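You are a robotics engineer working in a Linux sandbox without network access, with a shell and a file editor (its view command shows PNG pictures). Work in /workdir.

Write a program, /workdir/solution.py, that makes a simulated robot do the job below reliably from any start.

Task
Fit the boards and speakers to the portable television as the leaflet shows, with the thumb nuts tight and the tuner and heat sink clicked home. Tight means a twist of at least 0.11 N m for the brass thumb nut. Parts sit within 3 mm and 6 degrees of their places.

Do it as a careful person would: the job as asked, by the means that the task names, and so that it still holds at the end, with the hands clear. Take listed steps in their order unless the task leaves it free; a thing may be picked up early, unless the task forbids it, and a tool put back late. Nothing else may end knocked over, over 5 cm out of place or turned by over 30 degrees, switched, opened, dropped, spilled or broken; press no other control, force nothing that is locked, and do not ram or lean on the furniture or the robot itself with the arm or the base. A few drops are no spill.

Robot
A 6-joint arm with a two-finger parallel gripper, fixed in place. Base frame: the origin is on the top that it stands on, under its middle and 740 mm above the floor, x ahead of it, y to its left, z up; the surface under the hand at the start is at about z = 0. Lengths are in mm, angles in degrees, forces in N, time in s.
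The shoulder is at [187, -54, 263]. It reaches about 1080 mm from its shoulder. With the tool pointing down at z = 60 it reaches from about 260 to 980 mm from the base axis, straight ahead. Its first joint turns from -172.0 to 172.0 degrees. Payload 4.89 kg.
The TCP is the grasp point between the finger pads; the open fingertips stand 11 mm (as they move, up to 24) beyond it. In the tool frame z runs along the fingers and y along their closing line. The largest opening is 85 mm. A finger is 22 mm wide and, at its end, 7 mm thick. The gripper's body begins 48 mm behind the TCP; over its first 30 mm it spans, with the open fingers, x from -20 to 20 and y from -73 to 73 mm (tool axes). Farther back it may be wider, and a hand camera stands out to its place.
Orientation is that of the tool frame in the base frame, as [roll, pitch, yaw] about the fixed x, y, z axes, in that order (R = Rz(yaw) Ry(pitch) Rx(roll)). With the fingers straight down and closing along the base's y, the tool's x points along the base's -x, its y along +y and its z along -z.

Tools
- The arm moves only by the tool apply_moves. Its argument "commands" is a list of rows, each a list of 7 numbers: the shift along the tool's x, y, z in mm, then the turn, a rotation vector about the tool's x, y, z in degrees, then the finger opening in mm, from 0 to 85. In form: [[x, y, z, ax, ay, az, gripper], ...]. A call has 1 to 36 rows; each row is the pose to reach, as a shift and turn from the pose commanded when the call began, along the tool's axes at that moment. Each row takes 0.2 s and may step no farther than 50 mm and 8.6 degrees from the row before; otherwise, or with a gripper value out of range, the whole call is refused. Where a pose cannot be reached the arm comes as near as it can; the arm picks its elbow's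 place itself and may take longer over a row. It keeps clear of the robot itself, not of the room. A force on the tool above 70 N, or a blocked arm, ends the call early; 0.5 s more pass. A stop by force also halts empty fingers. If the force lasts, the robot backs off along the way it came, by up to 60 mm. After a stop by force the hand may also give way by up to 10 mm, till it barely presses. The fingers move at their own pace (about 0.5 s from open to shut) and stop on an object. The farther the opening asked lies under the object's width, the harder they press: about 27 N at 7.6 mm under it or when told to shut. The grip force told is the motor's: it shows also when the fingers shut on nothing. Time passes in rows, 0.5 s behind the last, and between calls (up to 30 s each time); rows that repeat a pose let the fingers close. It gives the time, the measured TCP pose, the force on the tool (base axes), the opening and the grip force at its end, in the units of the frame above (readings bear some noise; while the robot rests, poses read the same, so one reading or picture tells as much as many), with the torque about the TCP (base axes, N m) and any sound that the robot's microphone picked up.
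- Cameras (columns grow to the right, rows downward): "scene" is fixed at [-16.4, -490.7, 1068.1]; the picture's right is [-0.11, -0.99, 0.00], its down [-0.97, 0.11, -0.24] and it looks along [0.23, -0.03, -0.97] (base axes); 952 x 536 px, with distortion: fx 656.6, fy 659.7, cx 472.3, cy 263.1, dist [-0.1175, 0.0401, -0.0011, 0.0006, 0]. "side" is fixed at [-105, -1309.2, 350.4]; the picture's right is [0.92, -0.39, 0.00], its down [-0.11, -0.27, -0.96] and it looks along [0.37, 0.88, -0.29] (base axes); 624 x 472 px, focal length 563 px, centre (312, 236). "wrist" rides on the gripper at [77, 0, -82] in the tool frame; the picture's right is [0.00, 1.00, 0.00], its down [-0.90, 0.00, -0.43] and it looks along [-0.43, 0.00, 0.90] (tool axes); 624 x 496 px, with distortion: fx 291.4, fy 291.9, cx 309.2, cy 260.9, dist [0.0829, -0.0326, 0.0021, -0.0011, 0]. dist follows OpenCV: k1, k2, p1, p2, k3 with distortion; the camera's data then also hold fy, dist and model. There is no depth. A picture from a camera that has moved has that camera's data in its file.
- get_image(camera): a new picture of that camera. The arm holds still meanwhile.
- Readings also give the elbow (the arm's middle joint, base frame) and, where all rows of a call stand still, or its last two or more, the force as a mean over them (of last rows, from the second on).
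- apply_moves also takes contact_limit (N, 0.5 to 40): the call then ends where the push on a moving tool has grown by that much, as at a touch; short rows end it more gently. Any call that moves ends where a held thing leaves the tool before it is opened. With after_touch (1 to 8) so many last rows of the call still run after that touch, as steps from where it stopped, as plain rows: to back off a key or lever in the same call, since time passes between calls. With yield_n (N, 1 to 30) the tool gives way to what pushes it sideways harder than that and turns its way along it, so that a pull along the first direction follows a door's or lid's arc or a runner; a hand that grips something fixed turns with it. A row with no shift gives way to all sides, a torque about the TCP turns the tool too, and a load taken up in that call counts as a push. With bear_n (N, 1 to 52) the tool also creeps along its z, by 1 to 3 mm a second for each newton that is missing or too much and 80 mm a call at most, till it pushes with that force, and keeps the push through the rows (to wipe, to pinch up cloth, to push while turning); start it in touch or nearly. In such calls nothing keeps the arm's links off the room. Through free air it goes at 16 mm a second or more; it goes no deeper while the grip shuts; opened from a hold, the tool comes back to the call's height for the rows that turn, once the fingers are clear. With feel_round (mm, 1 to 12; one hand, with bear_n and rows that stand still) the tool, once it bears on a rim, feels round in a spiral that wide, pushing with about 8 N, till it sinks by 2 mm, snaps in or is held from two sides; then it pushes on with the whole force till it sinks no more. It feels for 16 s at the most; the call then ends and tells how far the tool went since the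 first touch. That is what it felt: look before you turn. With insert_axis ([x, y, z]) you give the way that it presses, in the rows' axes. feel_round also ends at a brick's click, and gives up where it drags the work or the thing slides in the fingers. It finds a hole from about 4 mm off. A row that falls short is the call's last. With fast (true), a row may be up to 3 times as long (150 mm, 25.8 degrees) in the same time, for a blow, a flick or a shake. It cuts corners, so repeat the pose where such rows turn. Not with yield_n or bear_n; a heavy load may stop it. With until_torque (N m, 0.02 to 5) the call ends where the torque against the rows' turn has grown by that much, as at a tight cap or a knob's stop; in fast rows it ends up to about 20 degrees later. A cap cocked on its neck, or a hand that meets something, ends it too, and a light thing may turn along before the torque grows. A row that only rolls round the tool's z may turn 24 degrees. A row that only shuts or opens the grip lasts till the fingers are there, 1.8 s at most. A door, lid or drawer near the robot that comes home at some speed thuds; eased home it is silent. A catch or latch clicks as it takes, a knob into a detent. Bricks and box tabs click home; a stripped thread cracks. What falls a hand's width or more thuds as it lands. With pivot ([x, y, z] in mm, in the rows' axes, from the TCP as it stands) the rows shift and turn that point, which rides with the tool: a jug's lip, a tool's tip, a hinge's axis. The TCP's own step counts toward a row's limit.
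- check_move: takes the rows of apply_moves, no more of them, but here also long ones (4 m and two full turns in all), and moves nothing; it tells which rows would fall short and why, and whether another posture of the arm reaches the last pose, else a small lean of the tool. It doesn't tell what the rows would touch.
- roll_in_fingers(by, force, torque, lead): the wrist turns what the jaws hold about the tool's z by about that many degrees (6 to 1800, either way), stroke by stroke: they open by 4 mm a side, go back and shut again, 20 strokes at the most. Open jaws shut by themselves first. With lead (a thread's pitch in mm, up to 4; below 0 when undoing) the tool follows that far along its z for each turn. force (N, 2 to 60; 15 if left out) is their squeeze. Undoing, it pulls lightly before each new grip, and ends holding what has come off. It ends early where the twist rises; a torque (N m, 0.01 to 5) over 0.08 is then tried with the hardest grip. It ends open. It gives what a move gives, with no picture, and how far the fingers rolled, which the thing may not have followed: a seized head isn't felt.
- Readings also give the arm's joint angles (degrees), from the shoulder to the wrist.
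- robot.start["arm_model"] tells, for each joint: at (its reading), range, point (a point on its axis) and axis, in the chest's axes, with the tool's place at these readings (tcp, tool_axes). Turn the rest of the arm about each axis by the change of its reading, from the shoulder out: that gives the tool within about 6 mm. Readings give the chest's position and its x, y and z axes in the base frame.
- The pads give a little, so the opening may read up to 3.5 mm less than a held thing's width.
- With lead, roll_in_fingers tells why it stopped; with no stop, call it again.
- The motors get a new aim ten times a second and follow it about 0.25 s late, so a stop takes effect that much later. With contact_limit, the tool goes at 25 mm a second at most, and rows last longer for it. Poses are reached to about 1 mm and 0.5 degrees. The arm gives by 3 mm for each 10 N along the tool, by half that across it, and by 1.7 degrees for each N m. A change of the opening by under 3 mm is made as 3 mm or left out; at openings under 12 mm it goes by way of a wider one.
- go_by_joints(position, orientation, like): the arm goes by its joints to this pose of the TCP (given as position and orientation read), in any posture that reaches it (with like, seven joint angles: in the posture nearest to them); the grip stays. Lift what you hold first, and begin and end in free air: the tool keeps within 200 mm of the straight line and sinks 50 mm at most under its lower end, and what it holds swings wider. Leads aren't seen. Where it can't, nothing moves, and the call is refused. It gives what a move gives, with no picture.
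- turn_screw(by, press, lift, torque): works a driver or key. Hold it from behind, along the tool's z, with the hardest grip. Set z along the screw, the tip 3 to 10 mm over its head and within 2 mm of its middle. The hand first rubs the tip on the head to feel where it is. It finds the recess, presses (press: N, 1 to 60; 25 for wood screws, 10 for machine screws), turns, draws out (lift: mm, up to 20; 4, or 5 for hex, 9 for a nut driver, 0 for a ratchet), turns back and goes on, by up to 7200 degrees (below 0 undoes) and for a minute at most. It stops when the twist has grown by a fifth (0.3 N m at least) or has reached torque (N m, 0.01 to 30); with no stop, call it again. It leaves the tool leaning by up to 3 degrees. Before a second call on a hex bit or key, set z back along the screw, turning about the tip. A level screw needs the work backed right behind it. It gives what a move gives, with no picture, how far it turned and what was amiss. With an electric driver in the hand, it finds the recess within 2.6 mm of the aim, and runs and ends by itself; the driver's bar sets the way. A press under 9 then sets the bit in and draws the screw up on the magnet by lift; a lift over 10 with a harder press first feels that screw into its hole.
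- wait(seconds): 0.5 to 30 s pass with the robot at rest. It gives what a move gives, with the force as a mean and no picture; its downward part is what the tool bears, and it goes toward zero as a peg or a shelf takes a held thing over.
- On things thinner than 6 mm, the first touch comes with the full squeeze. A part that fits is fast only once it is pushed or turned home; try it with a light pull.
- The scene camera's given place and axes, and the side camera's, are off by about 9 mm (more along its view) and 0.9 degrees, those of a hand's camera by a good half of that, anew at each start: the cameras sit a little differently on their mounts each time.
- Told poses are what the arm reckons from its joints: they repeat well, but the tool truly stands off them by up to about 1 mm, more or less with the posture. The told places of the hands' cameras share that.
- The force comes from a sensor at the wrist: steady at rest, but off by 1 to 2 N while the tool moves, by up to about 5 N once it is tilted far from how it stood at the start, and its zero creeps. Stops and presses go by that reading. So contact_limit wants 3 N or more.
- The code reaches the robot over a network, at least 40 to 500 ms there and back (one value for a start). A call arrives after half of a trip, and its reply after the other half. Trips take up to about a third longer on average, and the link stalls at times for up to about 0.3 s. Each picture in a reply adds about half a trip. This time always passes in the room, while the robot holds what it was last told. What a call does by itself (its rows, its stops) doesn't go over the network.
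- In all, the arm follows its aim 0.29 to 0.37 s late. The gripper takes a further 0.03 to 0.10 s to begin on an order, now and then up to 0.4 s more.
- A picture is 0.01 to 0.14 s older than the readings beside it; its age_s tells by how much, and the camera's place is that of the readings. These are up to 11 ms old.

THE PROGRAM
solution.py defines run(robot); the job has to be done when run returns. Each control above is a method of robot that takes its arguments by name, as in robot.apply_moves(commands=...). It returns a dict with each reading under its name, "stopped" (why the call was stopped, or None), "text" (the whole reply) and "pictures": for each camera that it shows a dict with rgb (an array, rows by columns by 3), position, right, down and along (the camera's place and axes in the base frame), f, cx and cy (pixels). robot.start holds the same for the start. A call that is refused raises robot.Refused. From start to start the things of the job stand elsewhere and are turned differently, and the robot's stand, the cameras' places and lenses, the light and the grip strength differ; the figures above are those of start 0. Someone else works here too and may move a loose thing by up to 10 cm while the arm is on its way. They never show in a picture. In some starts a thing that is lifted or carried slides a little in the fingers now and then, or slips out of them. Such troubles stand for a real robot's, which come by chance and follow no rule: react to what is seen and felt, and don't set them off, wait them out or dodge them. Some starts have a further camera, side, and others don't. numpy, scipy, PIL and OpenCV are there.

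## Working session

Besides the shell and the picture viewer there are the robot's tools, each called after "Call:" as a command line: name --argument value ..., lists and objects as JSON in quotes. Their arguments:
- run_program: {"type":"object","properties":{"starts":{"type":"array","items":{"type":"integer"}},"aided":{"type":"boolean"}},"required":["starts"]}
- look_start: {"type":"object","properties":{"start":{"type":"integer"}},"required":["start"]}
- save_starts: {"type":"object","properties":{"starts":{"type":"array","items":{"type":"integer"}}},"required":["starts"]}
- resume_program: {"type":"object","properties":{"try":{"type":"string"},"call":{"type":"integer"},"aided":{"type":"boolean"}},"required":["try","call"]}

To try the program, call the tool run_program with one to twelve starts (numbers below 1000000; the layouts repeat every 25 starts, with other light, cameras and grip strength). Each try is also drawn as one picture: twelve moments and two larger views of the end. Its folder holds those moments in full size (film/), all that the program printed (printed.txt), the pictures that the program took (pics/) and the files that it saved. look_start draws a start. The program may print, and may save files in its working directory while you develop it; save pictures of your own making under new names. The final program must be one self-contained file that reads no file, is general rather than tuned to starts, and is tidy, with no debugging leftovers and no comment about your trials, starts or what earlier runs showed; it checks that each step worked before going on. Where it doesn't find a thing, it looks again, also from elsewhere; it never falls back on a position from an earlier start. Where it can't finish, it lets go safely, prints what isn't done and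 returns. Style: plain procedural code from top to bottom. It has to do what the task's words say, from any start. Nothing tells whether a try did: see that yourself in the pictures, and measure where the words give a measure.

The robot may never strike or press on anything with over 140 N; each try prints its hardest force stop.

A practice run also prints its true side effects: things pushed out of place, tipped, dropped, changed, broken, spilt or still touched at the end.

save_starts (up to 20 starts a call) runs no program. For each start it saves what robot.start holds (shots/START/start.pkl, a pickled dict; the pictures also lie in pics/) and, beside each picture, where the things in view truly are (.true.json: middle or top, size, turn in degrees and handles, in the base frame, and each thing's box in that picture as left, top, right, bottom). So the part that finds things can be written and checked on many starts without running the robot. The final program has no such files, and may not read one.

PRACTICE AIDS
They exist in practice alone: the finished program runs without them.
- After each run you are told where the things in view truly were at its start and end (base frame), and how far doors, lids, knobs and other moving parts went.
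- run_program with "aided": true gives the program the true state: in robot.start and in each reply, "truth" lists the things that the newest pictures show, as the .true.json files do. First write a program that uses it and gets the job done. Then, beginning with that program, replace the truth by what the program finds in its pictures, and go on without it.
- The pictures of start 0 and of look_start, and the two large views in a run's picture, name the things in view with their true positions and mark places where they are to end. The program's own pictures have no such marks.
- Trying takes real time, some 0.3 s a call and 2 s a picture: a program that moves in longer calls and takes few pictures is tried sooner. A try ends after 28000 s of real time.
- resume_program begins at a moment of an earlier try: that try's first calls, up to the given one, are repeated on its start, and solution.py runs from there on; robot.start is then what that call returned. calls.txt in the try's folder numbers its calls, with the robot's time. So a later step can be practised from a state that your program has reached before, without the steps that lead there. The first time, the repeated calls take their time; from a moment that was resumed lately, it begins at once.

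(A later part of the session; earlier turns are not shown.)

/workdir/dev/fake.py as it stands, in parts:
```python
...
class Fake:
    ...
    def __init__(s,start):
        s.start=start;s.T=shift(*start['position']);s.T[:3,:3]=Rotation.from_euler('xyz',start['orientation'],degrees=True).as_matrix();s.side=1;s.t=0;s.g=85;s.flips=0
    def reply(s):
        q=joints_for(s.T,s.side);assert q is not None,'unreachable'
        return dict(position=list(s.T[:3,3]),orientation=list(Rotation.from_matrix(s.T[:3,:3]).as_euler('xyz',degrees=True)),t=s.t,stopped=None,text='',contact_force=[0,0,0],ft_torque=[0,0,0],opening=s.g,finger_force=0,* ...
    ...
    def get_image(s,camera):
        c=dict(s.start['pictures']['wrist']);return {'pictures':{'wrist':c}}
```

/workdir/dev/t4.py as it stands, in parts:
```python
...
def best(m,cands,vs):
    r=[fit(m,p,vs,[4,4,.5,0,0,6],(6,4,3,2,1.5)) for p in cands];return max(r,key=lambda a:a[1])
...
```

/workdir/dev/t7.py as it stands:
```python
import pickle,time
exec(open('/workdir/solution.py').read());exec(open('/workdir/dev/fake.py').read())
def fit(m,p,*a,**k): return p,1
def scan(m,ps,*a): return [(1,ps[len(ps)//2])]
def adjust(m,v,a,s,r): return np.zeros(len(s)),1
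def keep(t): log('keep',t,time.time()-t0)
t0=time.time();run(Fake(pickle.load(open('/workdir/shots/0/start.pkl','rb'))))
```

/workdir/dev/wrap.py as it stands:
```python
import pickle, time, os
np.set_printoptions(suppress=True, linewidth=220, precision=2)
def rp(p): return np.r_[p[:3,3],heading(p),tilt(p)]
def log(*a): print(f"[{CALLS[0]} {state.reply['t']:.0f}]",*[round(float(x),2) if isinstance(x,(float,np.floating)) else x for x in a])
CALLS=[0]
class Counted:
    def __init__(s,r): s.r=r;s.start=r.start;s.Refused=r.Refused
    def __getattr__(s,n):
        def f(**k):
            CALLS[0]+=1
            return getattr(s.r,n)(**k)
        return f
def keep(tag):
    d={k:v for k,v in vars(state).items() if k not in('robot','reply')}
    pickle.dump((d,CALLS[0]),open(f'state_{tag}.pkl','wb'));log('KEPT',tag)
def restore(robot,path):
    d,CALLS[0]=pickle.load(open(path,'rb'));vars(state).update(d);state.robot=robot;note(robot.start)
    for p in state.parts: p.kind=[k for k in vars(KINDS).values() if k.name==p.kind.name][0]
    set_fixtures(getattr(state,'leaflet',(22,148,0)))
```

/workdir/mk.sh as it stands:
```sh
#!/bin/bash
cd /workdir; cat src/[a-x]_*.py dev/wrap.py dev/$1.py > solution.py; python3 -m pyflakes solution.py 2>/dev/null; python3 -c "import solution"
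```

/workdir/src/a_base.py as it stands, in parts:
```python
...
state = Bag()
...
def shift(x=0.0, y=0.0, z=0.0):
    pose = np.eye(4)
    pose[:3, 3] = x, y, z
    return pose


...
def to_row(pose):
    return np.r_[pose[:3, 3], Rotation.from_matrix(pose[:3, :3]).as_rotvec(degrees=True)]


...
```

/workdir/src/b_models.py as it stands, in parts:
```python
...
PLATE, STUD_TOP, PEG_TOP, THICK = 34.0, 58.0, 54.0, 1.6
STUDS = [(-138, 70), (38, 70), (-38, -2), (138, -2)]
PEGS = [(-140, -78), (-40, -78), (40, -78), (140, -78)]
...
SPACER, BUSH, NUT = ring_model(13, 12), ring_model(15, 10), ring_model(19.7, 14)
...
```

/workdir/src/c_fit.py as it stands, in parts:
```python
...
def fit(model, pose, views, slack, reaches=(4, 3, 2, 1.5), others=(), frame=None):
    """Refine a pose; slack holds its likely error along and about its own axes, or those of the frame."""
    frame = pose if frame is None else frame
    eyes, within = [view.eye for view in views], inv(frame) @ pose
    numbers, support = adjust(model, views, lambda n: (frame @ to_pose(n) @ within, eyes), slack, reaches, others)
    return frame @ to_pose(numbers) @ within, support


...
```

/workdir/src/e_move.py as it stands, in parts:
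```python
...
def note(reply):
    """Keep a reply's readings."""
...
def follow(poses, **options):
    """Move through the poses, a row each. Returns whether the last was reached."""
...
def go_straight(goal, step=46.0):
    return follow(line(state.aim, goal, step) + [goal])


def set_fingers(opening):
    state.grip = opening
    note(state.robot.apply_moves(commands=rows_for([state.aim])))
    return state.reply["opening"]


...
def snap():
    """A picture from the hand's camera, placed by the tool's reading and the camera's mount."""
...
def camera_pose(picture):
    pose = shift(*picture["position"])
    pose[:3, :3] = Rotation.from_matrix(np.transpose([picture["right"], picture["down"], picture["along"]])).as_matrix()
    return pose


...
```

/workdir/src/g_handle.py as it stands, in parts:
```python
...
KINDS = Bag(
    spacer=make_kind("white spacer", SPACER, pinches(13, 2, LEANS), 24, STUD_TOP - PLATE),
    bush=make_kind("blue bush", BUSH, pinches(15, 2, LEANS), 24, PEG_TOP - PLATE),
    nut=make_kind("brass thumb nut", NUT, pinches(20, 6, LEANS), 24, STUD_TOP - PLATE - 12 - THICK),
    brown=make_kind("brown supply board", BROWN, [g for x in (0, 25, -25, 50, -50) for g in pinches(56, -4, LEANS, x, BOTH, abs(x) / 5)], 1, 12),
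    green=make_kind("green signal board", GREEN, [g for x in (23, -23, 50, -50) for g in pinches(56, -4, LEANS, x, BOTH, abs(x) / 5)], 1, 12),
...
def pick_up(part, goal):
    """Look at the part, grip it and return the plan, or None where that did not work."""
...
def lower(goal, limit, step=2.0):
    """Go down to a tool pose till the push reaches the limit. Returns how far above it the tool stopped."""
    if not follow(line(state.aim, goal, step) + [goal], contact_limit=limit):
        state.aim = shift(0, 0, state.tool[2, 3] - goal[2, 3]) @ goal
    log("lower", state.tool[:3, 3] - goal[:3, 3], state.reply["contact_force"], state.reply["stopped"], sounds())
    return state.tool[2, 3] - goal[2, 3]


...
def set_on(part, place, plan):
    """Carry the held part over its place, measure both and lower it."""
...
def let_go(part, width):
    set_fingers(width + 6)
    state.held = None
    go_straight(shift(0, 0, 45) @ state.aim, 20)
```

```bash
cd /workdir/dev; python3 - <<'E'
s=open('fake.py').read()
s=s.replace("c=dict(s.start['pictures']['wrist']);return","c=dict(s.start['pictures']['wrist']);E=s.T@inv(s.T0)@camera_pose(c);c['right'],c['down'],c['along'],c['position']=E[:3].T;return").replace("s.side=1;s.t=0","s.T0=s.T.copy();s.side=1;s.t=0")
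open('fake.py','w').write(s)
E
python3 t7.py | grep -v -e '\] cal ' -e '\] hand' -e above -e lower -e '\] look'
```

```text
[12 13] calibrated [ 268. -440.    0.  -90.    0.] [-0. -0.  0.  0.  0.  0.] 1
[12 13] keep cal 0.67
[18 17] hover [ 198. -813.    0.    0.    0.] 1 cost 10.89 0.0 1 1
[20 19] grip 4.0 0 [0, 0, 0] [-0.  0.  0. -0.  0.  0.]
[27 31] keep 0 2.33
[33 36] hover [ 145. -792.    0.    0.    0.] 1 cost 9.36 0.0 1 1
[35 39] grip 4.0 0 [0, 0, 0] [-0. -0.  0. -0.  0. -0.]
[42 50] keep 1 3.45
[48 54] hover [ 173. -682.    0.    0.    0.] 1 cost 9.02 0.0 1 1
[50 56] grip 4.0 0 [0, 0, 0] [ 0.  0.  0. -0.  0. -0.]
[57 67] keep 2 4.58
[63 71] hover [ 104. -631.    0.    0.    0.] 1 cost 7.7 0.0 1 1
[65 73] grip 4.0 0 [0, 0, 0] [-0.  0. -0. -0.  0. -0.]
[72 83] keep 3 5.89
[79 92] hover [ 232. -180.   16.    0.    0.] 1 cost 20.42 15.0 1 1
[81 95] grip 47.0 0 [0, 0, 0] [-0. -0. -0.  0. -0. -0.]
[88 106] keep 4 7.03
[97 126] hover [232. -90.  16.   0.   0.] 1 cost 12.17 4.6 -1 -1
[99 128] grip 47.0 0 [0, 0, 0] [-0.  0. -0. -0. -0.  0.]
[106 140] keep 5 7.73
```

Call:
run_program --starts '[0]'

```text
start 0: the program crashed; ended at 0 s after 1 calls; force stops 0; side effects: none; picture: runs/009_start0/film.png
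truly, at the start (base frame, mm): white spacer middle [198.0, -813.0, 6.0], turned -177.0 degrees; blue bush middle [41.0, -798.0, 5.0], turned 176.0 degrees; white spacer middle [145.0, -792.0, 6.0], turned -52.0 degrees; blue bush middle [64.0, -655.0, 5.0], turned -121.0 degrees; white spacer middle [173.0, -682.0, 6.0], turned -92.0 degrees; blue bush middle [73.0, -570.0, 5.0], turned 80.0 degrees; white spacer middle [104.0, -631.0, 6.0], turned -170.0 degrees; blue bush middle [108.0, -876.0, 5.0], turned -144.0 degrees; slim speaker middle [411.0, -191.0, 12.0], turned 164.0 degrees; slim speaker middle [316.0, -737.0, 12.0], turned 166.0 degrees; brown supply board middle [232.0, -180.0, 28.0], turned 0.0 degrees; green signal board middle [232.0, -90.0, 23.0], turned 0.0 degrees; brass thumb nut middle [324.0, -799.0, 7.0], turned -24.0 degrees; brass thumb nut middle [280.0, -801.0, 7.0], turned -101.0 degrees; brass thumb nut middle [239.0, -671.0, 7.0], turned -133.0 degrees; brass thumb nut middle [383.0, -846.0, 7.0], turned -92.0 degrees
truly, at the end (base frame, mm): white spacer middle [198.0, -813.0, 6.0], turned -177.0 degrees; blue bush middle [41.0, -798.0, 5.0], turned 176.0 degrees; white spacer middle [145.0, -792.0, 6.0], turned -52.0 degrees; blue bush middle [64.0, -655.0, 5.0], turned -121.0 degrees; white spacer middle [173.0, -682.0, 6.0], turned -92.0 degrees; blue bush middle [73.0, -570.0, 5.0], turned 80.0 degrees; white spacer middle [104.0, -631.0, 6.0], turned -170.0 degrees; blue bush middle [108.0, -876.0, 5.0], turned -144.0 degrees; slim speaker middle [411.0, -191.0, 12.0], turned 164.0 degrees; slim speaker middle [316.0, -737.0, 12.0], turned 166.0 degrees; brown supply board middle [232.0, -180.0, 28.0], turned 0.0 degrees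; green signal board middle [232.0, -90.0, 23.0], turned 0.0 degrees; brass thumb nut middle [324.0, -799.0, 7.0], turned -24.0 degrees; brass thumb nut middle [280.0, -801.0, 7.0], turned -101.0 degrees; brass thumb nut middle [239.0, -671.0, 7.0], turned -133.0 degrees; brass thumb nut middle [383.0, -846.0, 7.0], turned -92.0 degrees
Traceback (most recent call last):
  File "solution.py", line 842, in run
    calibrate();set_fixtures((22,148,0));keep('cal')
    ~~~~~~~~~^^
  File "solution.py", line 647, in calibrate
    if travel(over @ turn(z=roll), 1, 85):
       ~~~~~~^^^^^^^^^^^^^^^^^^^^^^^^^^^^
  File "solution.py", line 591, in travel
    if not route or not in_reach(route):
                        ~~~~~~~~^^^^^^^
  File "solution.py", line 559, in in_reach
    return not state.robot.check_move(commands=rows_for(picked))["would fall short"]
               ~~~~~~~~~~~~~~~~~~~~~~~~~~~~~~~~~~~~~~~~~~~~~~~~~^^^^^^^^^^^^^^^^^^^^
KeyError: 'would fall short'
```

```bash
cd /workdir; sed -i 's/return not state.robot.check_move(commands=rows_for(picked))\["would fall short"\]/return "fall short" not in state.robot.check_move(commands=rows_for(picked))["text"]/' src/e_move.py; ./mk.sh m1
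```

```text
(no output)
```

Call:
run_program --starts '[0]'

```text
start 0: the program ran to its end; ended at 70 s after 55 calls; force stops 0; side effects: none; picture: runs/010_start0/film.png
truly, at the start (base frame, mm): white spacer middle [198.0, -813.0, 6.0], turned -177.0 degrees; blue bush middle [41.0, -798.0, 5.0], turned 176.0 degrees; white spacer middle [145.0, -792.0, 6.0], turned -52.0 degrees; blue bush middle [64.0, -655.0, 5.0], turned -121.0 degrees; white spacer middle [173.0, -682.0, 6.0], turned -92.0 degrees; blue bush middle [73.0, -570.0, 5.0], turned 80.0 degrees; white spacer middle [104.0, -631.0, 6.0], turned -170.0 degrees; blue bush middle [108.0, -876.0, 5.0], turned -144.0 degrees; slim speaker middle [411.0, -191.0, 12.0], turned 164.0 degrees; slim speaker middle [316.0, -737.0, 12.0], turned 166.0 degrees; brown supply board middle [232.0, -180.0, 28.0], turned 0.0 degrees; green signal board middle [232.0, -90.0, 23.0], turned 0.0 degrees; brass thumb nut middle [324.0, -799.0, 7.0], turned -24.0 degrees; brass thumb nut middle [280.0, -801.0, 7.0], turned -101.0 degrees; brass thumb nut middle [239.0, -671.0, 7.0], turned -133.0 degrees; brass thumb nut middle [383.0, -846.0, 7.0], turned -92.0 degrees
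truly, at the end (base frame, mm): white spacer middle [337.0, -302.0, 40.0], turned -179.0 degrees; blue bush middle [41.0, -798.0, 5.0], turned 176.0 degrees; white spacer middle [337.0, -478.0, 40.0], turned -20.0 degrees; blue bush middle [64.0, -655.0, 5.0], turned -121.0 degrees; white spacer middle [119.0, -653.0, 6.0], turned -89.0 degrees; blue bush middle [73.0, -570.0, 5.0], turned 80.0 degrees; white spacer middle [104.0, -631.0, 6.0], turned -170.0 degrees; blue bush middle [108.0, -876.0, 5.0], turned -144.0 degrees; slim speaker middle [411.0, -191.0, 12.0], turned 164.0 degrees; slim speaker middle [316.0, -737.0, 12.0], turned 166.0 degrees; brown supply board middle [232.0, -180.0, 28.0], turned 0.0 degrees; green signal board middle [232.0, -90.0, 23.0], turned 0.0 degrees; brass thumb nut middle [324.0, -799.0, 7.0], turned -24.0 degrees; brass thumb nut middle [280.0, -801.0, 7.0], turned -101.0 degrees; brass thumb nut middle [239.0, -671.0, 7.0], turned -133.0 degrees; brass thumb nut middle [383.0, -846.0, 7.0], turned -92.0 degrees
[3 3] cal [ 265.88 -433.05   -5.23  -89.68    0.06] 0.78
[6 7] cal [ 273.94 -438.23   -5.76  -89.64    0.13] 0.77
[9 11] cal [ 268.67 -446.5    -5.56  -89.62    0.11] 0.8
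[12 15] cal [ 260.53 -441.6    -5.36  -89.6     0.02] 0.76
[12 15] calibrated [ 267.2  -439.86    0.    -89.69    0.  ] [-4.69 -1.95 -6.86 -0.03 -0.09  0.03] 0.77
[12 15] KEPT cal
[15 19] look white spacer [ 198.47 -813.32   -0.      3.      0.  ] 0.93
[18 21] hover [ 198.46 -813.38    0.34    3.      0.  ] 0.92 cost 10.93 0.0 1 1
[20 24] grip 12.9 24.2 [-0.3, 0.0, 0.6] [ 0.06 -0.29 -0.48 -0.    0.3   0.2 ]
[23 28] hand [-0.02 -0.04 -0.01  0.01  0.04  0.  ] 0.67 tv [ 0.56  0.52 -0.12 -0.01  0.01  0.02] 0.82 12.9
[24 30] above [ -0.56   0.08 -26.97  -0.08  -0.04  -0.07] [0.2, 0.3, 0.3]
[25 34] lower [ 0.47 -0.18  0.87] [-0.4, 0.0, 3.8] None []
[27 36] KEPT 0
[30 40] look white spacer [ 145.77 -791.43    0.      0.      0.  ] 0.93
[33 42] hover [ 145.64 -791.55    0.02    0.      0.  ] 0.93 cost 9.34 0.0 1 1
[35 45] grip 12.9 21.0 [0.0, -0.1, 0.4] [ 0.5  -0.36 -0.1  -0.1  -0.1  -0.  ]
[38 48] hand [ 0.13 -0.11  0.14  0.01  0.04  0.  ] 0.79 tv [ 0.52  0.31  0.2  -0.02  0.   -0.05] 0.87 12.9
[39 50] above [ -0.75   0.02 -26.88   0.32   0.16   0.16] [0.4, 0.1, 0.3]
[40 54] lower [-0.37 -0.03  0.38] [-0.1, -0.4, 0.7] None []
[42 56] KEPT 1
[45 59] look white spacer [ 173.49 -682.21   -0.     -3.      0.  ] 0.93
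[48 61] hover [ 173.46 -682.27    0.24   -3.      0.  ] 0.94 cost 9.01 0.0 1 1
[50 64] grip 3.9 0.0 [-0.2, 0.0, 0.2] [ 0.34  0.12  0.02 -0.3   0.1  -0.2 ]
[53 67] hand [ 0. -0.  0.  0.  0. -0.] 0.0 tv [ 0.05  0.15  0.31  0.    0.01 -0.02] 0.66 3.9
[54 68] above [  0.27   0.4  -27.22  -0.    -0.29   0.29] [-0.2, 0.0, 0.6]
[55 70] lower [-0.11 -0.73 20.42] [-0.2, 0.0, 0.2] stopped in row 6: the force on the tool changed by as much as was asked; the commanded pose now lies on the row's line, as far along as the tool got []
[55 70] KEPT stuck
```

```bash
cd /workdir; cat > dev/m2.py <<'E'
def run(robot):
    robot=Counted(robot);restore(robot,'/workdir/runs/010_start0/state_1.pkl');CALLS[0]=50;state.aim=state.tool;K=KINDS
    set_fingers(27);go_straight(shift(0,0,60)@state.aim)
    state.parts[2].pose=shift(119,-653)
    jobs=[(K.spacer,shift(*at,PLATE)) for at in STUDS[2:]]+[(K.brown,shift(-50,70,46)),(K.green,shift(50,-2,46)),(K.nut,shift(*STUDS[3],47.6))]
    for n,(k,place) in enumerate(jobs):
        part=[p for p in state.parts if p.kind is k and not p.fitted][0]
        plan=pick_up(part,state.tv@place)
        if plan is None or state.reply['opening']<plan.grip.width-4: log('no pick');return
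        goal=set_on(part,place,plan)
        if goal is False: return
        left=lower(shift(0,0,-.5)@goal,6)
        if k is K.nut: break
        if left>3: keep('stuck');return
        let_go(part,plan.grip.width);part.fitted=True;keep(n)
    state.goal=goal;keep('nut')
    note(robot.roll_in_fingers(by=360,force=15,torque=0.15,lead=0.8));print(state.reply['text']);state.aim=state.tool;snap();keep('nut2')
E
./mk.sh m2
```

```text
(no output)
```

Call:
resume_program --try "010_start0" --call 50

```text
start 0: the program ran to its end; ended at 207 s after 84 calls; force stops 0; side effects: none; picture: runs/011_start0/film.png
truly, at the start (base frame, mm): white spacer middle [198.0, -813.0, 6.0], turned -177.0 degrees; blue bush middle [41.0, -798.0, 5.0], turned 176.0 degrees; white spacer middle [145.0, -792.0, 6.0], turned -52.0 degrees; blue bush middle [64.0, -655.0, 5.0], turned -121.0 degrees; white spacer middle [173.0, -682.0, 6.0], turned -92.0 degrees; blue bush middle [73.0, -570.0, 5.0], turned 80.0 degrees; white spacer middle [104.0, -631.0, 6.0], turned -170.0 degrees; blue bush middle [108.0, -876.0, 5.0], turned -144.0 degrees; slim speaker middle [411.0, -191.0, 12.0], turned 164.0 degrees; slim speaker middle [316.0, -737.0, 12.0], turned 166.0 degrees; brown supply board middle [232.0, -180.0, 28.0], turned 0.0 degrees; green signal board middle [232.0, -90.0, 23.0], turned 0.0 degrees; brass thumb nut middle [324.0, -799.0, 7.0], turned -24.0 degrees; brass thumb nut middle [280.0, -801.0, 7.0], turned -101.0 degrees; brass thumb nut middle [239.0, -671.0, 7.0], turned -133.0 degrees; brass thumb nut middle [383.0, -846.0, 7.0], turned -92.0 degrees
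truly, at the end (base frame, mm): white spacer middle [337.0, -302.0, 40.0], turned -179.0 degrees; blue bush middle [41.0, -798.0, 5.0], turned 176.0 degrees; white spacer middle [337.0, -478.0, 40.0], turned -20.0 degrees; blue bush middle [64.0, -655.0, 5.0], turned -121.0 degrees; white spacer middle [265.0, -401.0, 40.0], turned -107.0 degrees; blue bush middle [73.0, -570.0, 5.0], turned 80.0 degrees; white spacer middle [265.0, -578.0, 40.0], turned -152.0 degrees; blue bush middle [108.0, -876.0, 5.0], turned -144.0 degrees; slim speaker middle [411.0, -191.0, 12.0], turned 164.0 degrees; slim speaker middle [316.0, -737.0, 12.0], turned 166.0 degrees; brown supply board middle [337.0, -390.0, 58.0], turned -90.0 degrees; green signal board middle [265.0, -490.0, 53.0], turned -90.0 degrees; brass thumb nut middle [265.0, -578.0, 58.0], turned -82.0 degrees; brass thumb nut middle [280.0, -801.0, 7.0], turned -101.0 degrees; brass thumb nut middle [239.0, -671.0, 7.0], turned -133.0 degrees; brass thumb nut middle [383.0, -846.0, 7.0], turned -92.0 degrees
 hand [ 0.11  0.09  0.1   0.03 -0.02 -0.  ] 0.71 tv [-0.06 -0.73  0.11 -0.03  0.02 -0.03] 0.84 12.9
[79 96] above [  0.04  -0.18 -27.26  -0.36  -0.09  -0.22] [-0.5, -0.1, 0.7]
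[80 100] lower [-0.08 -0.38  0.56] [-0.4, -0.2, 0.5] stopped in row 15: the force on the tool changed by as much as was asked; the commanded pose now lies on the row's line, as far along as the tool got []
[82 102] KEPT 1
[86 109] look brown supply board [ 231.86 -179.94   15.91    0.28    0.  ] 0.84
[89 112] hover [ 231.94 -180.08   15.38    0.29    0.45] 0.84 cost 21.13 15.0 1 1
[91 116] grip 56.2 26.7 [0.4, -1.5, 1.2] [ 0.4  -0.21 -0.29  0.01  0.05  0.17]
[94 121] hand [ 0.09 -0.28 -0.43  0.11  0.33  0.05] 0.71 tv [ 0.19  0.13 -0.6   0.    0.01  0.05] 0.85 56.2
[95 123] above [  3.27  -0.29 -15.03   0.09  -0.13  -0.06] [0.3, -0.6, -0.8]
[96 125] lower [-0.01 -0.06  0.88] [0.3, -1.1, 1.7] None []
[98 128] KEPT 2
[104 137] look green signal board [232.22 -90.03  15.91   0.31   0.  ] 0.86
[107 142] hover [232.08 -90.01  15.82   0.27   0.38] 0.87 cost 12.21 4.6 -1 -1
[109 145] grip 56.2 26.4 [-0.2, -0.5, -0.5] [ 0.43 -0.1  -0.04 -0.17 -0.04 -0.03]
[112 151] hand [ 0.1  -0.12  0.77  0.23  2.11 -0.16] 0.82 tv [ 0.11 -0.15 -0.04 -0.02  0.   -0.03] 0.83 56.2
[113 152] above [ -0.77   0.11 -15.1    0.23  -0.04   0.13] [-0.5, -0.4, -0.1]
[114 155] lower [-0.09  0.1   0.92] [0.4, -0.3, 1.5] None []
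[116 157] KEPT 3
[122 169] look brass thumb nut [ 324.85 -798.56    0.      3.      0.  ] 0.78
[125 172] hover [ 324.84 -798.65    0.31    3.      0.  ] 0.85 cost 3.62 0.0 1 1
[127 174] grip 19.5 19.8 [-0.6, -0.1, 1.1] [-0.15 -0.39 -0.01 -0.1   0.2  -0.2 ]
[130 178] hand [-0.08 -0.19  0.    0.01  0.18 -0.  ] 0.77 tv [-0.11 -0.68 -0.54  0.01 -0.02 -0.05] 0.8 19.5
[131 179] above [  0.41  -0.43 -13.85   0.02   0.06  -0.14] [-0.8, 0.0, -0.1]
[132 181] lower [ 0.7  -0.56  6.35] [0.0, -0.7, -1.8] stopped in row 7: the force on the tool changed by as much as was asked; the commanded pose now lies on the row's line, as far along as the tool got []
[132 181] KEPT nut
t: 206.8
position: [265.7, -578.1, 83.4]
orientation: [-179.9, 0.3, -14.4]
contact_force: [-0.5, 0.6, -0.3]
mean force: [-0.39, 0.06, -0.64]
ft_torque: [-0.08, -0.08, 0.01]
opening: 28.9
finger_force: 0.0
joint angles: [-82.9, 33.8, 0.0, 104.0, 137.7, 90.3, 111.5]
elbow: [96.0, -234.0, 616.0]
chest position: [-0.1, 0.0, 263.0]
chest axes: [[1.0, 0.0, 0.0], [0.0, 1.0, 0.0], [0.0, 0.0, 1.0]]
fingers rolled: 360.0
strokes: 3
[134 207] KEPT nut2
```

```bash
cd /workdir; cat > dev/m3.py <<'E'
def run(robot):
    robot=Counted(robot);restore(robot,'/workdir/runs/011_start0/state_nut2.pkl');K=KINDS
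    part=state.held;state.grip=29
    def nutz():
        v=snap();best=max((fit(NUT,shift(0,0,z)@part.pose,[v],[.1,.1,2,0,0,0]) for z in (0,2,4)),key=lambda a:a[1]);log('nut z',best[0][2,3],best[1])
    nutz()
    for k in range(6):
        note(robot.roll_in_fingers(by=360,force=15,torque=0.15,lead=0.8));state.aim=state.tool
        log(state.tool[:3,3],state.reply['stopped'],state.reply['text'].split('1.0]]')[-1].replace('\n','|'),state.reply['ft_torque']);nutz()
        if state.reply['stopped']: break
    state.held=None;part.fitted=True;go_straight(shift(0,0,45)@state.aim);keep('nut')
    G=shift(50,-2,46)
    jobs=[(K.tuner,G@shift(-30,-8,THICK)),(K.sink,G@shift(31,-6,THICK)),(K.bush,shift(*PEGS[2],PLATE)),(K.bush,shift(*PEGS[3],PLATE)),(K.speaker,shift(90,-78,PLATE))]
    for n,(k,place) in enumerate(jobs):
        part=[p for p in state.parts if p.kind is k and not p.fitted][-1]
        plan=pick_up(part,state.tv@place)
        if plan is None or state.reply['opening']<plan.grip.width-4: log('no pick');return
        goal=set_on(part,place,plan)
        if goal is False: return
        left=lower(shift(0,0,-.5)@goal,6)
        if n<2:
            for j in range(8):
                follow([shift(0,0,-1.2)@state.aim]*2);log('push',state.tool[:3,3]-goal[:3,3],state.reply['contact_force'],state.reply['text'].split('1.0]]')[-1].replace('\n','|'))
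                if state.reply['contact_force'][2]>26: break
            go_straight(shift(0,0,state.reply['contact_force'][2]*.3)@state.aim)
        elif left>3: keep('stuck');return
        let_go(part,plan.grip.width);part.fitted=True
        v=snap();p,s=fit(k.model,part.pose,[v],[.2,.2,2,1,1,1]);log('seat',to_row(inv(part.pose)@p),s);keep(n)
E
./mk.sh m3
```

```text
(no output)
```

Call:
resume_program --try "011_start0" --call 134

```text
start 0: the program ran to its end; ended at 467 s after 112 calls; force stops 0; side effects: none; picture: runs/012_start0/film.png
truly, at the start (base frame, mm): white spacer middle [198.0, -813.0, 6.0], turned -177.0 degrees; blue bush middle [41.0, -798.0, 5.0], turned 176.0 degrees; white spacer middle [145.0, -792.0, 6.0], turned -52.0 degrees; blue bush middle [64.0, -655.0, 5.0], turned -121.0 degrees; white spacer middle [173.0, -682.0, 6.0], turned -92.0 degrees; blue bush middle [73.0, -570.0, 5.0], turned 80.0 degrees; white spacer middle [104.0, -631.0, 6.0], turned -170.0 degrees; blue bush middle [108.0, -876.0, 5.0], turned -144.0 degrees; slim speaker middle [411.0, -191.0, 12.0], turned 164.0 degrees; slim speaker middle [316.0, -737.0, 12.0], turned 166.0 degrees; brown supply board middle [232.0, -180.0, 28.0], turned 0.0 degrees; green signal board middle [232.0, -90.0, 23.0], turned 0.0 degrees; brass thumb nut middle [324.0, -799.0, 7.0], turned -24.0 degrees; brass thumb nut middle [280.0, -801.0, 7.0], turned -101.0 degrees; brass thumb nut middle [239.0, -671.0, 7.0], turned -133.0 degrees; brass thumb nut middle [383.0, -846.0, 7.0], turned -92.0 degrees
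truly, at the end (base frame, mm): blue bush middle [41.0, -798.0, 5.0], turned 176.0 degrees; white spacer middle [337.0, -478.0, 40.0], turned -20.0 degrees; blue bush middle [64.0, -655.0, 5.0], turned -121.0 degrees; white spacer middle [265.0, -401.0, 40.0], turned -107.0 degrees; blue bush middle [189.0, -580.0, 39.0], turned 89.0 degrees; white spacer middle [265.0, -578.0, 40.0], turned -152.0 degrees; blue bush middle [189.0, -480.0, 39.0], turned 159.0 degrees; slim speaker middle [411.0, -191.0, 12.0], turned 164.0 degrees; slim speaker middle [190.0, -529.0, 47.0], turned -90.0 degrees; brown supply board middle [337.0, -390.0, 58.0], turned -90.0 degrees; green signal board middle [265.0, -490.0, 53.0], turned -90.0 degrees; brass thumb nut middle [265.0, -578.0, 55.0], turned -92.0 degrees; brass thumb nut middle [280.0, -801.0, 7.0], turned -101.0 degrees; brass thumb nut middle [239.0, -671.0, 7.0], turned -133.0 degrees; brass thumb nut middle [383.0, -846.0, 7.0], turned -92.0 degrees; silver tuner middle [252.0, -460.0, 56.0], turned -90.0 degrees
.41 -0.05 -0.01 -0.01 -0.04] 0.85 30.0
[185 396] above [ 0.2   0.11 -7.63  0.23 -0.23 -0.22] [-0.4, -0.3, 0.2]
[186 398] lower [-0.03 -0.06  2.33] [0.0, -0.5, 1.1] stopped in row 6: the force on the tool changed by as much as was asked; the commanded pose now lies on the row's line, as far along as the tool got []
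[187 399] push [-0.03 -0.16  1.73] [-0.2, 0.2, 2.8] 
[188 400] push [-0.03 -0.26  1.73] [-0.2, 0.6, 5.2] 
[189 401] push [-0.03 -0.36  1.63] [-0.6, 2.2, 10.3] 
[190 402] push [-0.03 -0.46  1.53] [-0.8, 3.5, 13.2] 
[191 403] push [-0.03 -0.46  1.53] [-0.5, 4.3, 15.7] 
[192 404] push [ 0.07 -0.46  1.33] [-0.4, 4.9, 18.1] 
[193 405] push [-0.13 -0.46  0.33] [-1.6, 5.1, 18.1] |heard: snap
[194 406] push [-0.23 -0.56  0.13] [-1.3, 5.3, 19.8] 
[198 410] seat [-0.05  0.05  0.53 -0.33 -0.42  0.09] 0.77
[198 410] KEPT 1
[201 414] look blue bush [ 107.96 -875.7    -0.01   -3.      0.  ] 0.93
[204 416] hover [ 107.85 -875.82   -1.2    -3.      0.  ] 0.9 cost 10.89 0.0 1 1
[206 419] grip 13.7 18.1 [-0.3, -0.1, 0.8] [ 0.5   0.29 -0.16  0.   -0.2   0.1 ]
[209 424] hand [-0.1   0.01 -0.09 -0.01 -0.1   0.  ] 0.73 tv [-0.19 -0.08  0.23 -0.    0.    0.01] 0.81 13.7
[210 425] above [ -0.47   0.03 -22.76  -0.01   0.2    0.02] [-0.3, 0.3, -0.4]
[211 428] lower [-0.13  0.38 -0.14] [-0.2, 0.1, 0.2] None []
[214 431] seat [ 0.04 -0.11 -0.45  0.41  0.14 -0.  ] 0.92
[214 431] KEPT 2
[217 434] look blue bush [  72.97 -570.07   -0.01    3.      0.  ] 0.85
[220 436] hover [  72.83 -570.12   -0.02    3.      0.  ] 0.86 cost 7.34 0.0 1 1
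[222 439] grip 14.0 19.6 [-0.2, -0.1, 0.3] [ 0.27 -0.41  0.02  0.   -0.2   0.1 ]
[225 441] hand [-0.43  0.01 -0.33  0.01  0.   -0.  ] 0.67 tv [-0.37 -0.52 -0.03 -0.02  0.02 -0.03] 0.88 14.0
[226 443] above [ -0.92   0.48 -22.64   0.01   0.13  -0.02] [-0.4, 0.0, 0.0]
[227 446] lower [-0.26 -0.3   0.14] [0.1, 0.1, 1.1] None []
[230 449] seat [ 0.    0.02  0.27 -0.04  0.05  0.  ] 0.91
[230 449] KEPT 3
[233 451] look slim speaker [ 315.96 -737.6     0.    166.18    0.  ] 0.68
[236 453] hover [ 315.5  -737.51   -0.94  166.1     0.  ] 0.64 cost 5.97 0.0 1 1
[238 456] grip 33.9 21.2 [-0.4, 0.4, 0.6] [-0.17 -0.28  0.36 -0.1   0.2  -0.2 ]
[241 460] hand [-0.01 -0.27  0.31 -0.11  0.25 -0.28] 0.71 tv [-0.36 -0.44  0.08  0.01 -0.   -0.02] 0.88 33.9
[242 462] above [  0.19   0.43 -13.17   0.2    0.25  -0.09] [-0.1, 0.1, -0.1]
[243 464] lower [0.23 0.3  1.07] [-0.2, 0.0, 0.8] None []
[246 466] seat [-0.05  0.1  -0.67 -0.51 -0.38  0.05] 0.7
[246 466] KEPT 4
```

```bash
cd /workdir; grep -v -e KEPT -e above -e '] look' runs/012_start0/printed.txt | sed 's/stopped in row.*got//' | cut -c1-330 | head -40
```

```text
[135 207] nut z 51.57 0.84
[136 233] [ 265.4 -577.9   81.3] None |fingers rolled: 360.0|strokes: 3 [-0.01, 0.0, 0.01]
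[137 233] nut z 50.63 0.86
[138 261] [ 265.3 -578.1   80.9] None |fingers rolled: 360.0|strokes: 3 [-0.01, 0.02, 0.02]
[139 261] nut z 50.27 0.87
[140 288] [ 265.5 -578.3   81.1] None |fingers rolled: 360.0|strokes: 3 [-0.01, -0.05, 0.01]
[141 288] nut z 49.12 0.86
[142 315] [ 265.6 -578.2   80.1] None |fingers rolled: 360.0|strokes: 3 [0.03, -0.03, 0.0]
[143 315] nut z 48.54 0.87
[144 342] [ 265.5 -578.4   79.2] None |fingers rolled: 360.0|strokes: 3 [0.05, 0.06, 0.01]
[145 342] nut z 47.44 0.87
[146 354] [ 265.6 -578.4   79.2] the twist at the wrist rose to the torque asked for |fingers rolled: 1.0|strokes: 2|stopped: the twist at the wrist rose to the torque asked for [-0.01, -0.02, -0.01]
[147 354] nut z 47.35 0.85
[154 362] hover [ 418.55 -741.39   -0.88 -153.56    0.  ] 0.77 cost 5.0 0.0 1 1
[156 364] grip 35.9 22.0 [0.4, 0.0, 0.9] [ 0.15  0.13  0.29 -0.1   0.1   0.14]
[159 368] hand [-0.02  0.05  0.01  0.04 -0.17 -0.01] 0.74 tv [-0.11  0.12 -0.84  0.01  0.09 -0.03] 0.75 35.9
[161 371] lower [ 0.   -0.53  2.25] [0.1, -0.2, 1.5]  []
[162 372] push [ 0.   -0.53  1.75] [0.1, 0.0, 3.0] 
[163 374] push [ 0.   -0.63  1.65] [-0.1, 0.7, 5.6] 
[164 375] push [ 0.   -0.93  1.45] [-0.3, 1.7, 10.5] 
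[165 376] push [ 0.1  -1.03  1.45] [-0.3, 3.5, 13.6] 
[166 377] push [ 0.1  -1.03  1.35] [-0.9, 4.2, 16.2] 
[167 378] push [ 0.1  -1.03  1.25] [-0.9, 5.2, 18.9] 
[168 379] push [ 0.2  -0.73  0.15] [-0.7, 4.8, 19.2] |heard: snap
[169 380] push [ 0.2  -0.73 -0.15] [-0.5, 5.3, 20.9] 
[173 384] seat [ 0.07  0.02  0.89 -0.05  0.38  0.05] 0.87
[179 389] hover [ 374.62 -650.73   -0.27   80.78    0.  ] 0.75 cost 7.85 5.0 1 1
[181 392] grip 30.0 21.3 [0.2, -0.3, 0.8] [-0.23  0.32  0.33 -0.3   0.   -0.02]
[184 395] hand [-0.21  0.15 -0.16 -0.06  0.26  0.09] 0.79 tv [ 0.22 -0.41 -0.05 -0.01 -0.01 -0.04] 0.85 30.0
[186 398] lower [-0.03 -0.06  2.33] [0.0, -0.5, 1.1]  []
[187 399] push [-0.03 -0.16  1.73] [-0.2, 0.2, 2.8] 
[188 400] push [-0.03 -0.26  1.73] [-0.2, 0.6, 5.2] 
[189 401] push [-0.03 -0.36  1.63] [-0.6, 2.2, 10.3] 
[190 402] push [-0.03 -0.46  1.53] [-0.8, 3.5, 13.2] 
[191 403] push [-0.03 -0.46  1.53] [-0.5, 4.3, 15.7] 
[192 404] push [ 0.07 -0.46  1.33] [-0.4, 4.9, 18.1] 
[193 405] push [-0.13 -0.46  0.33] [-1.6, 5.1, 18.1] |heard: snap
[194 406] push [-0.23 -0.56  0.13] [-1.3, 5.3, 19.8] 
[198 410] seat [-0.05  0.05  0.53 -0.33 -0.42  0.09] 0.77
[204 416] hover [ 107.85 -875.82   -1.2    -3.      0.  ] 0.9 cost 10.89 0.0 1 1
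```

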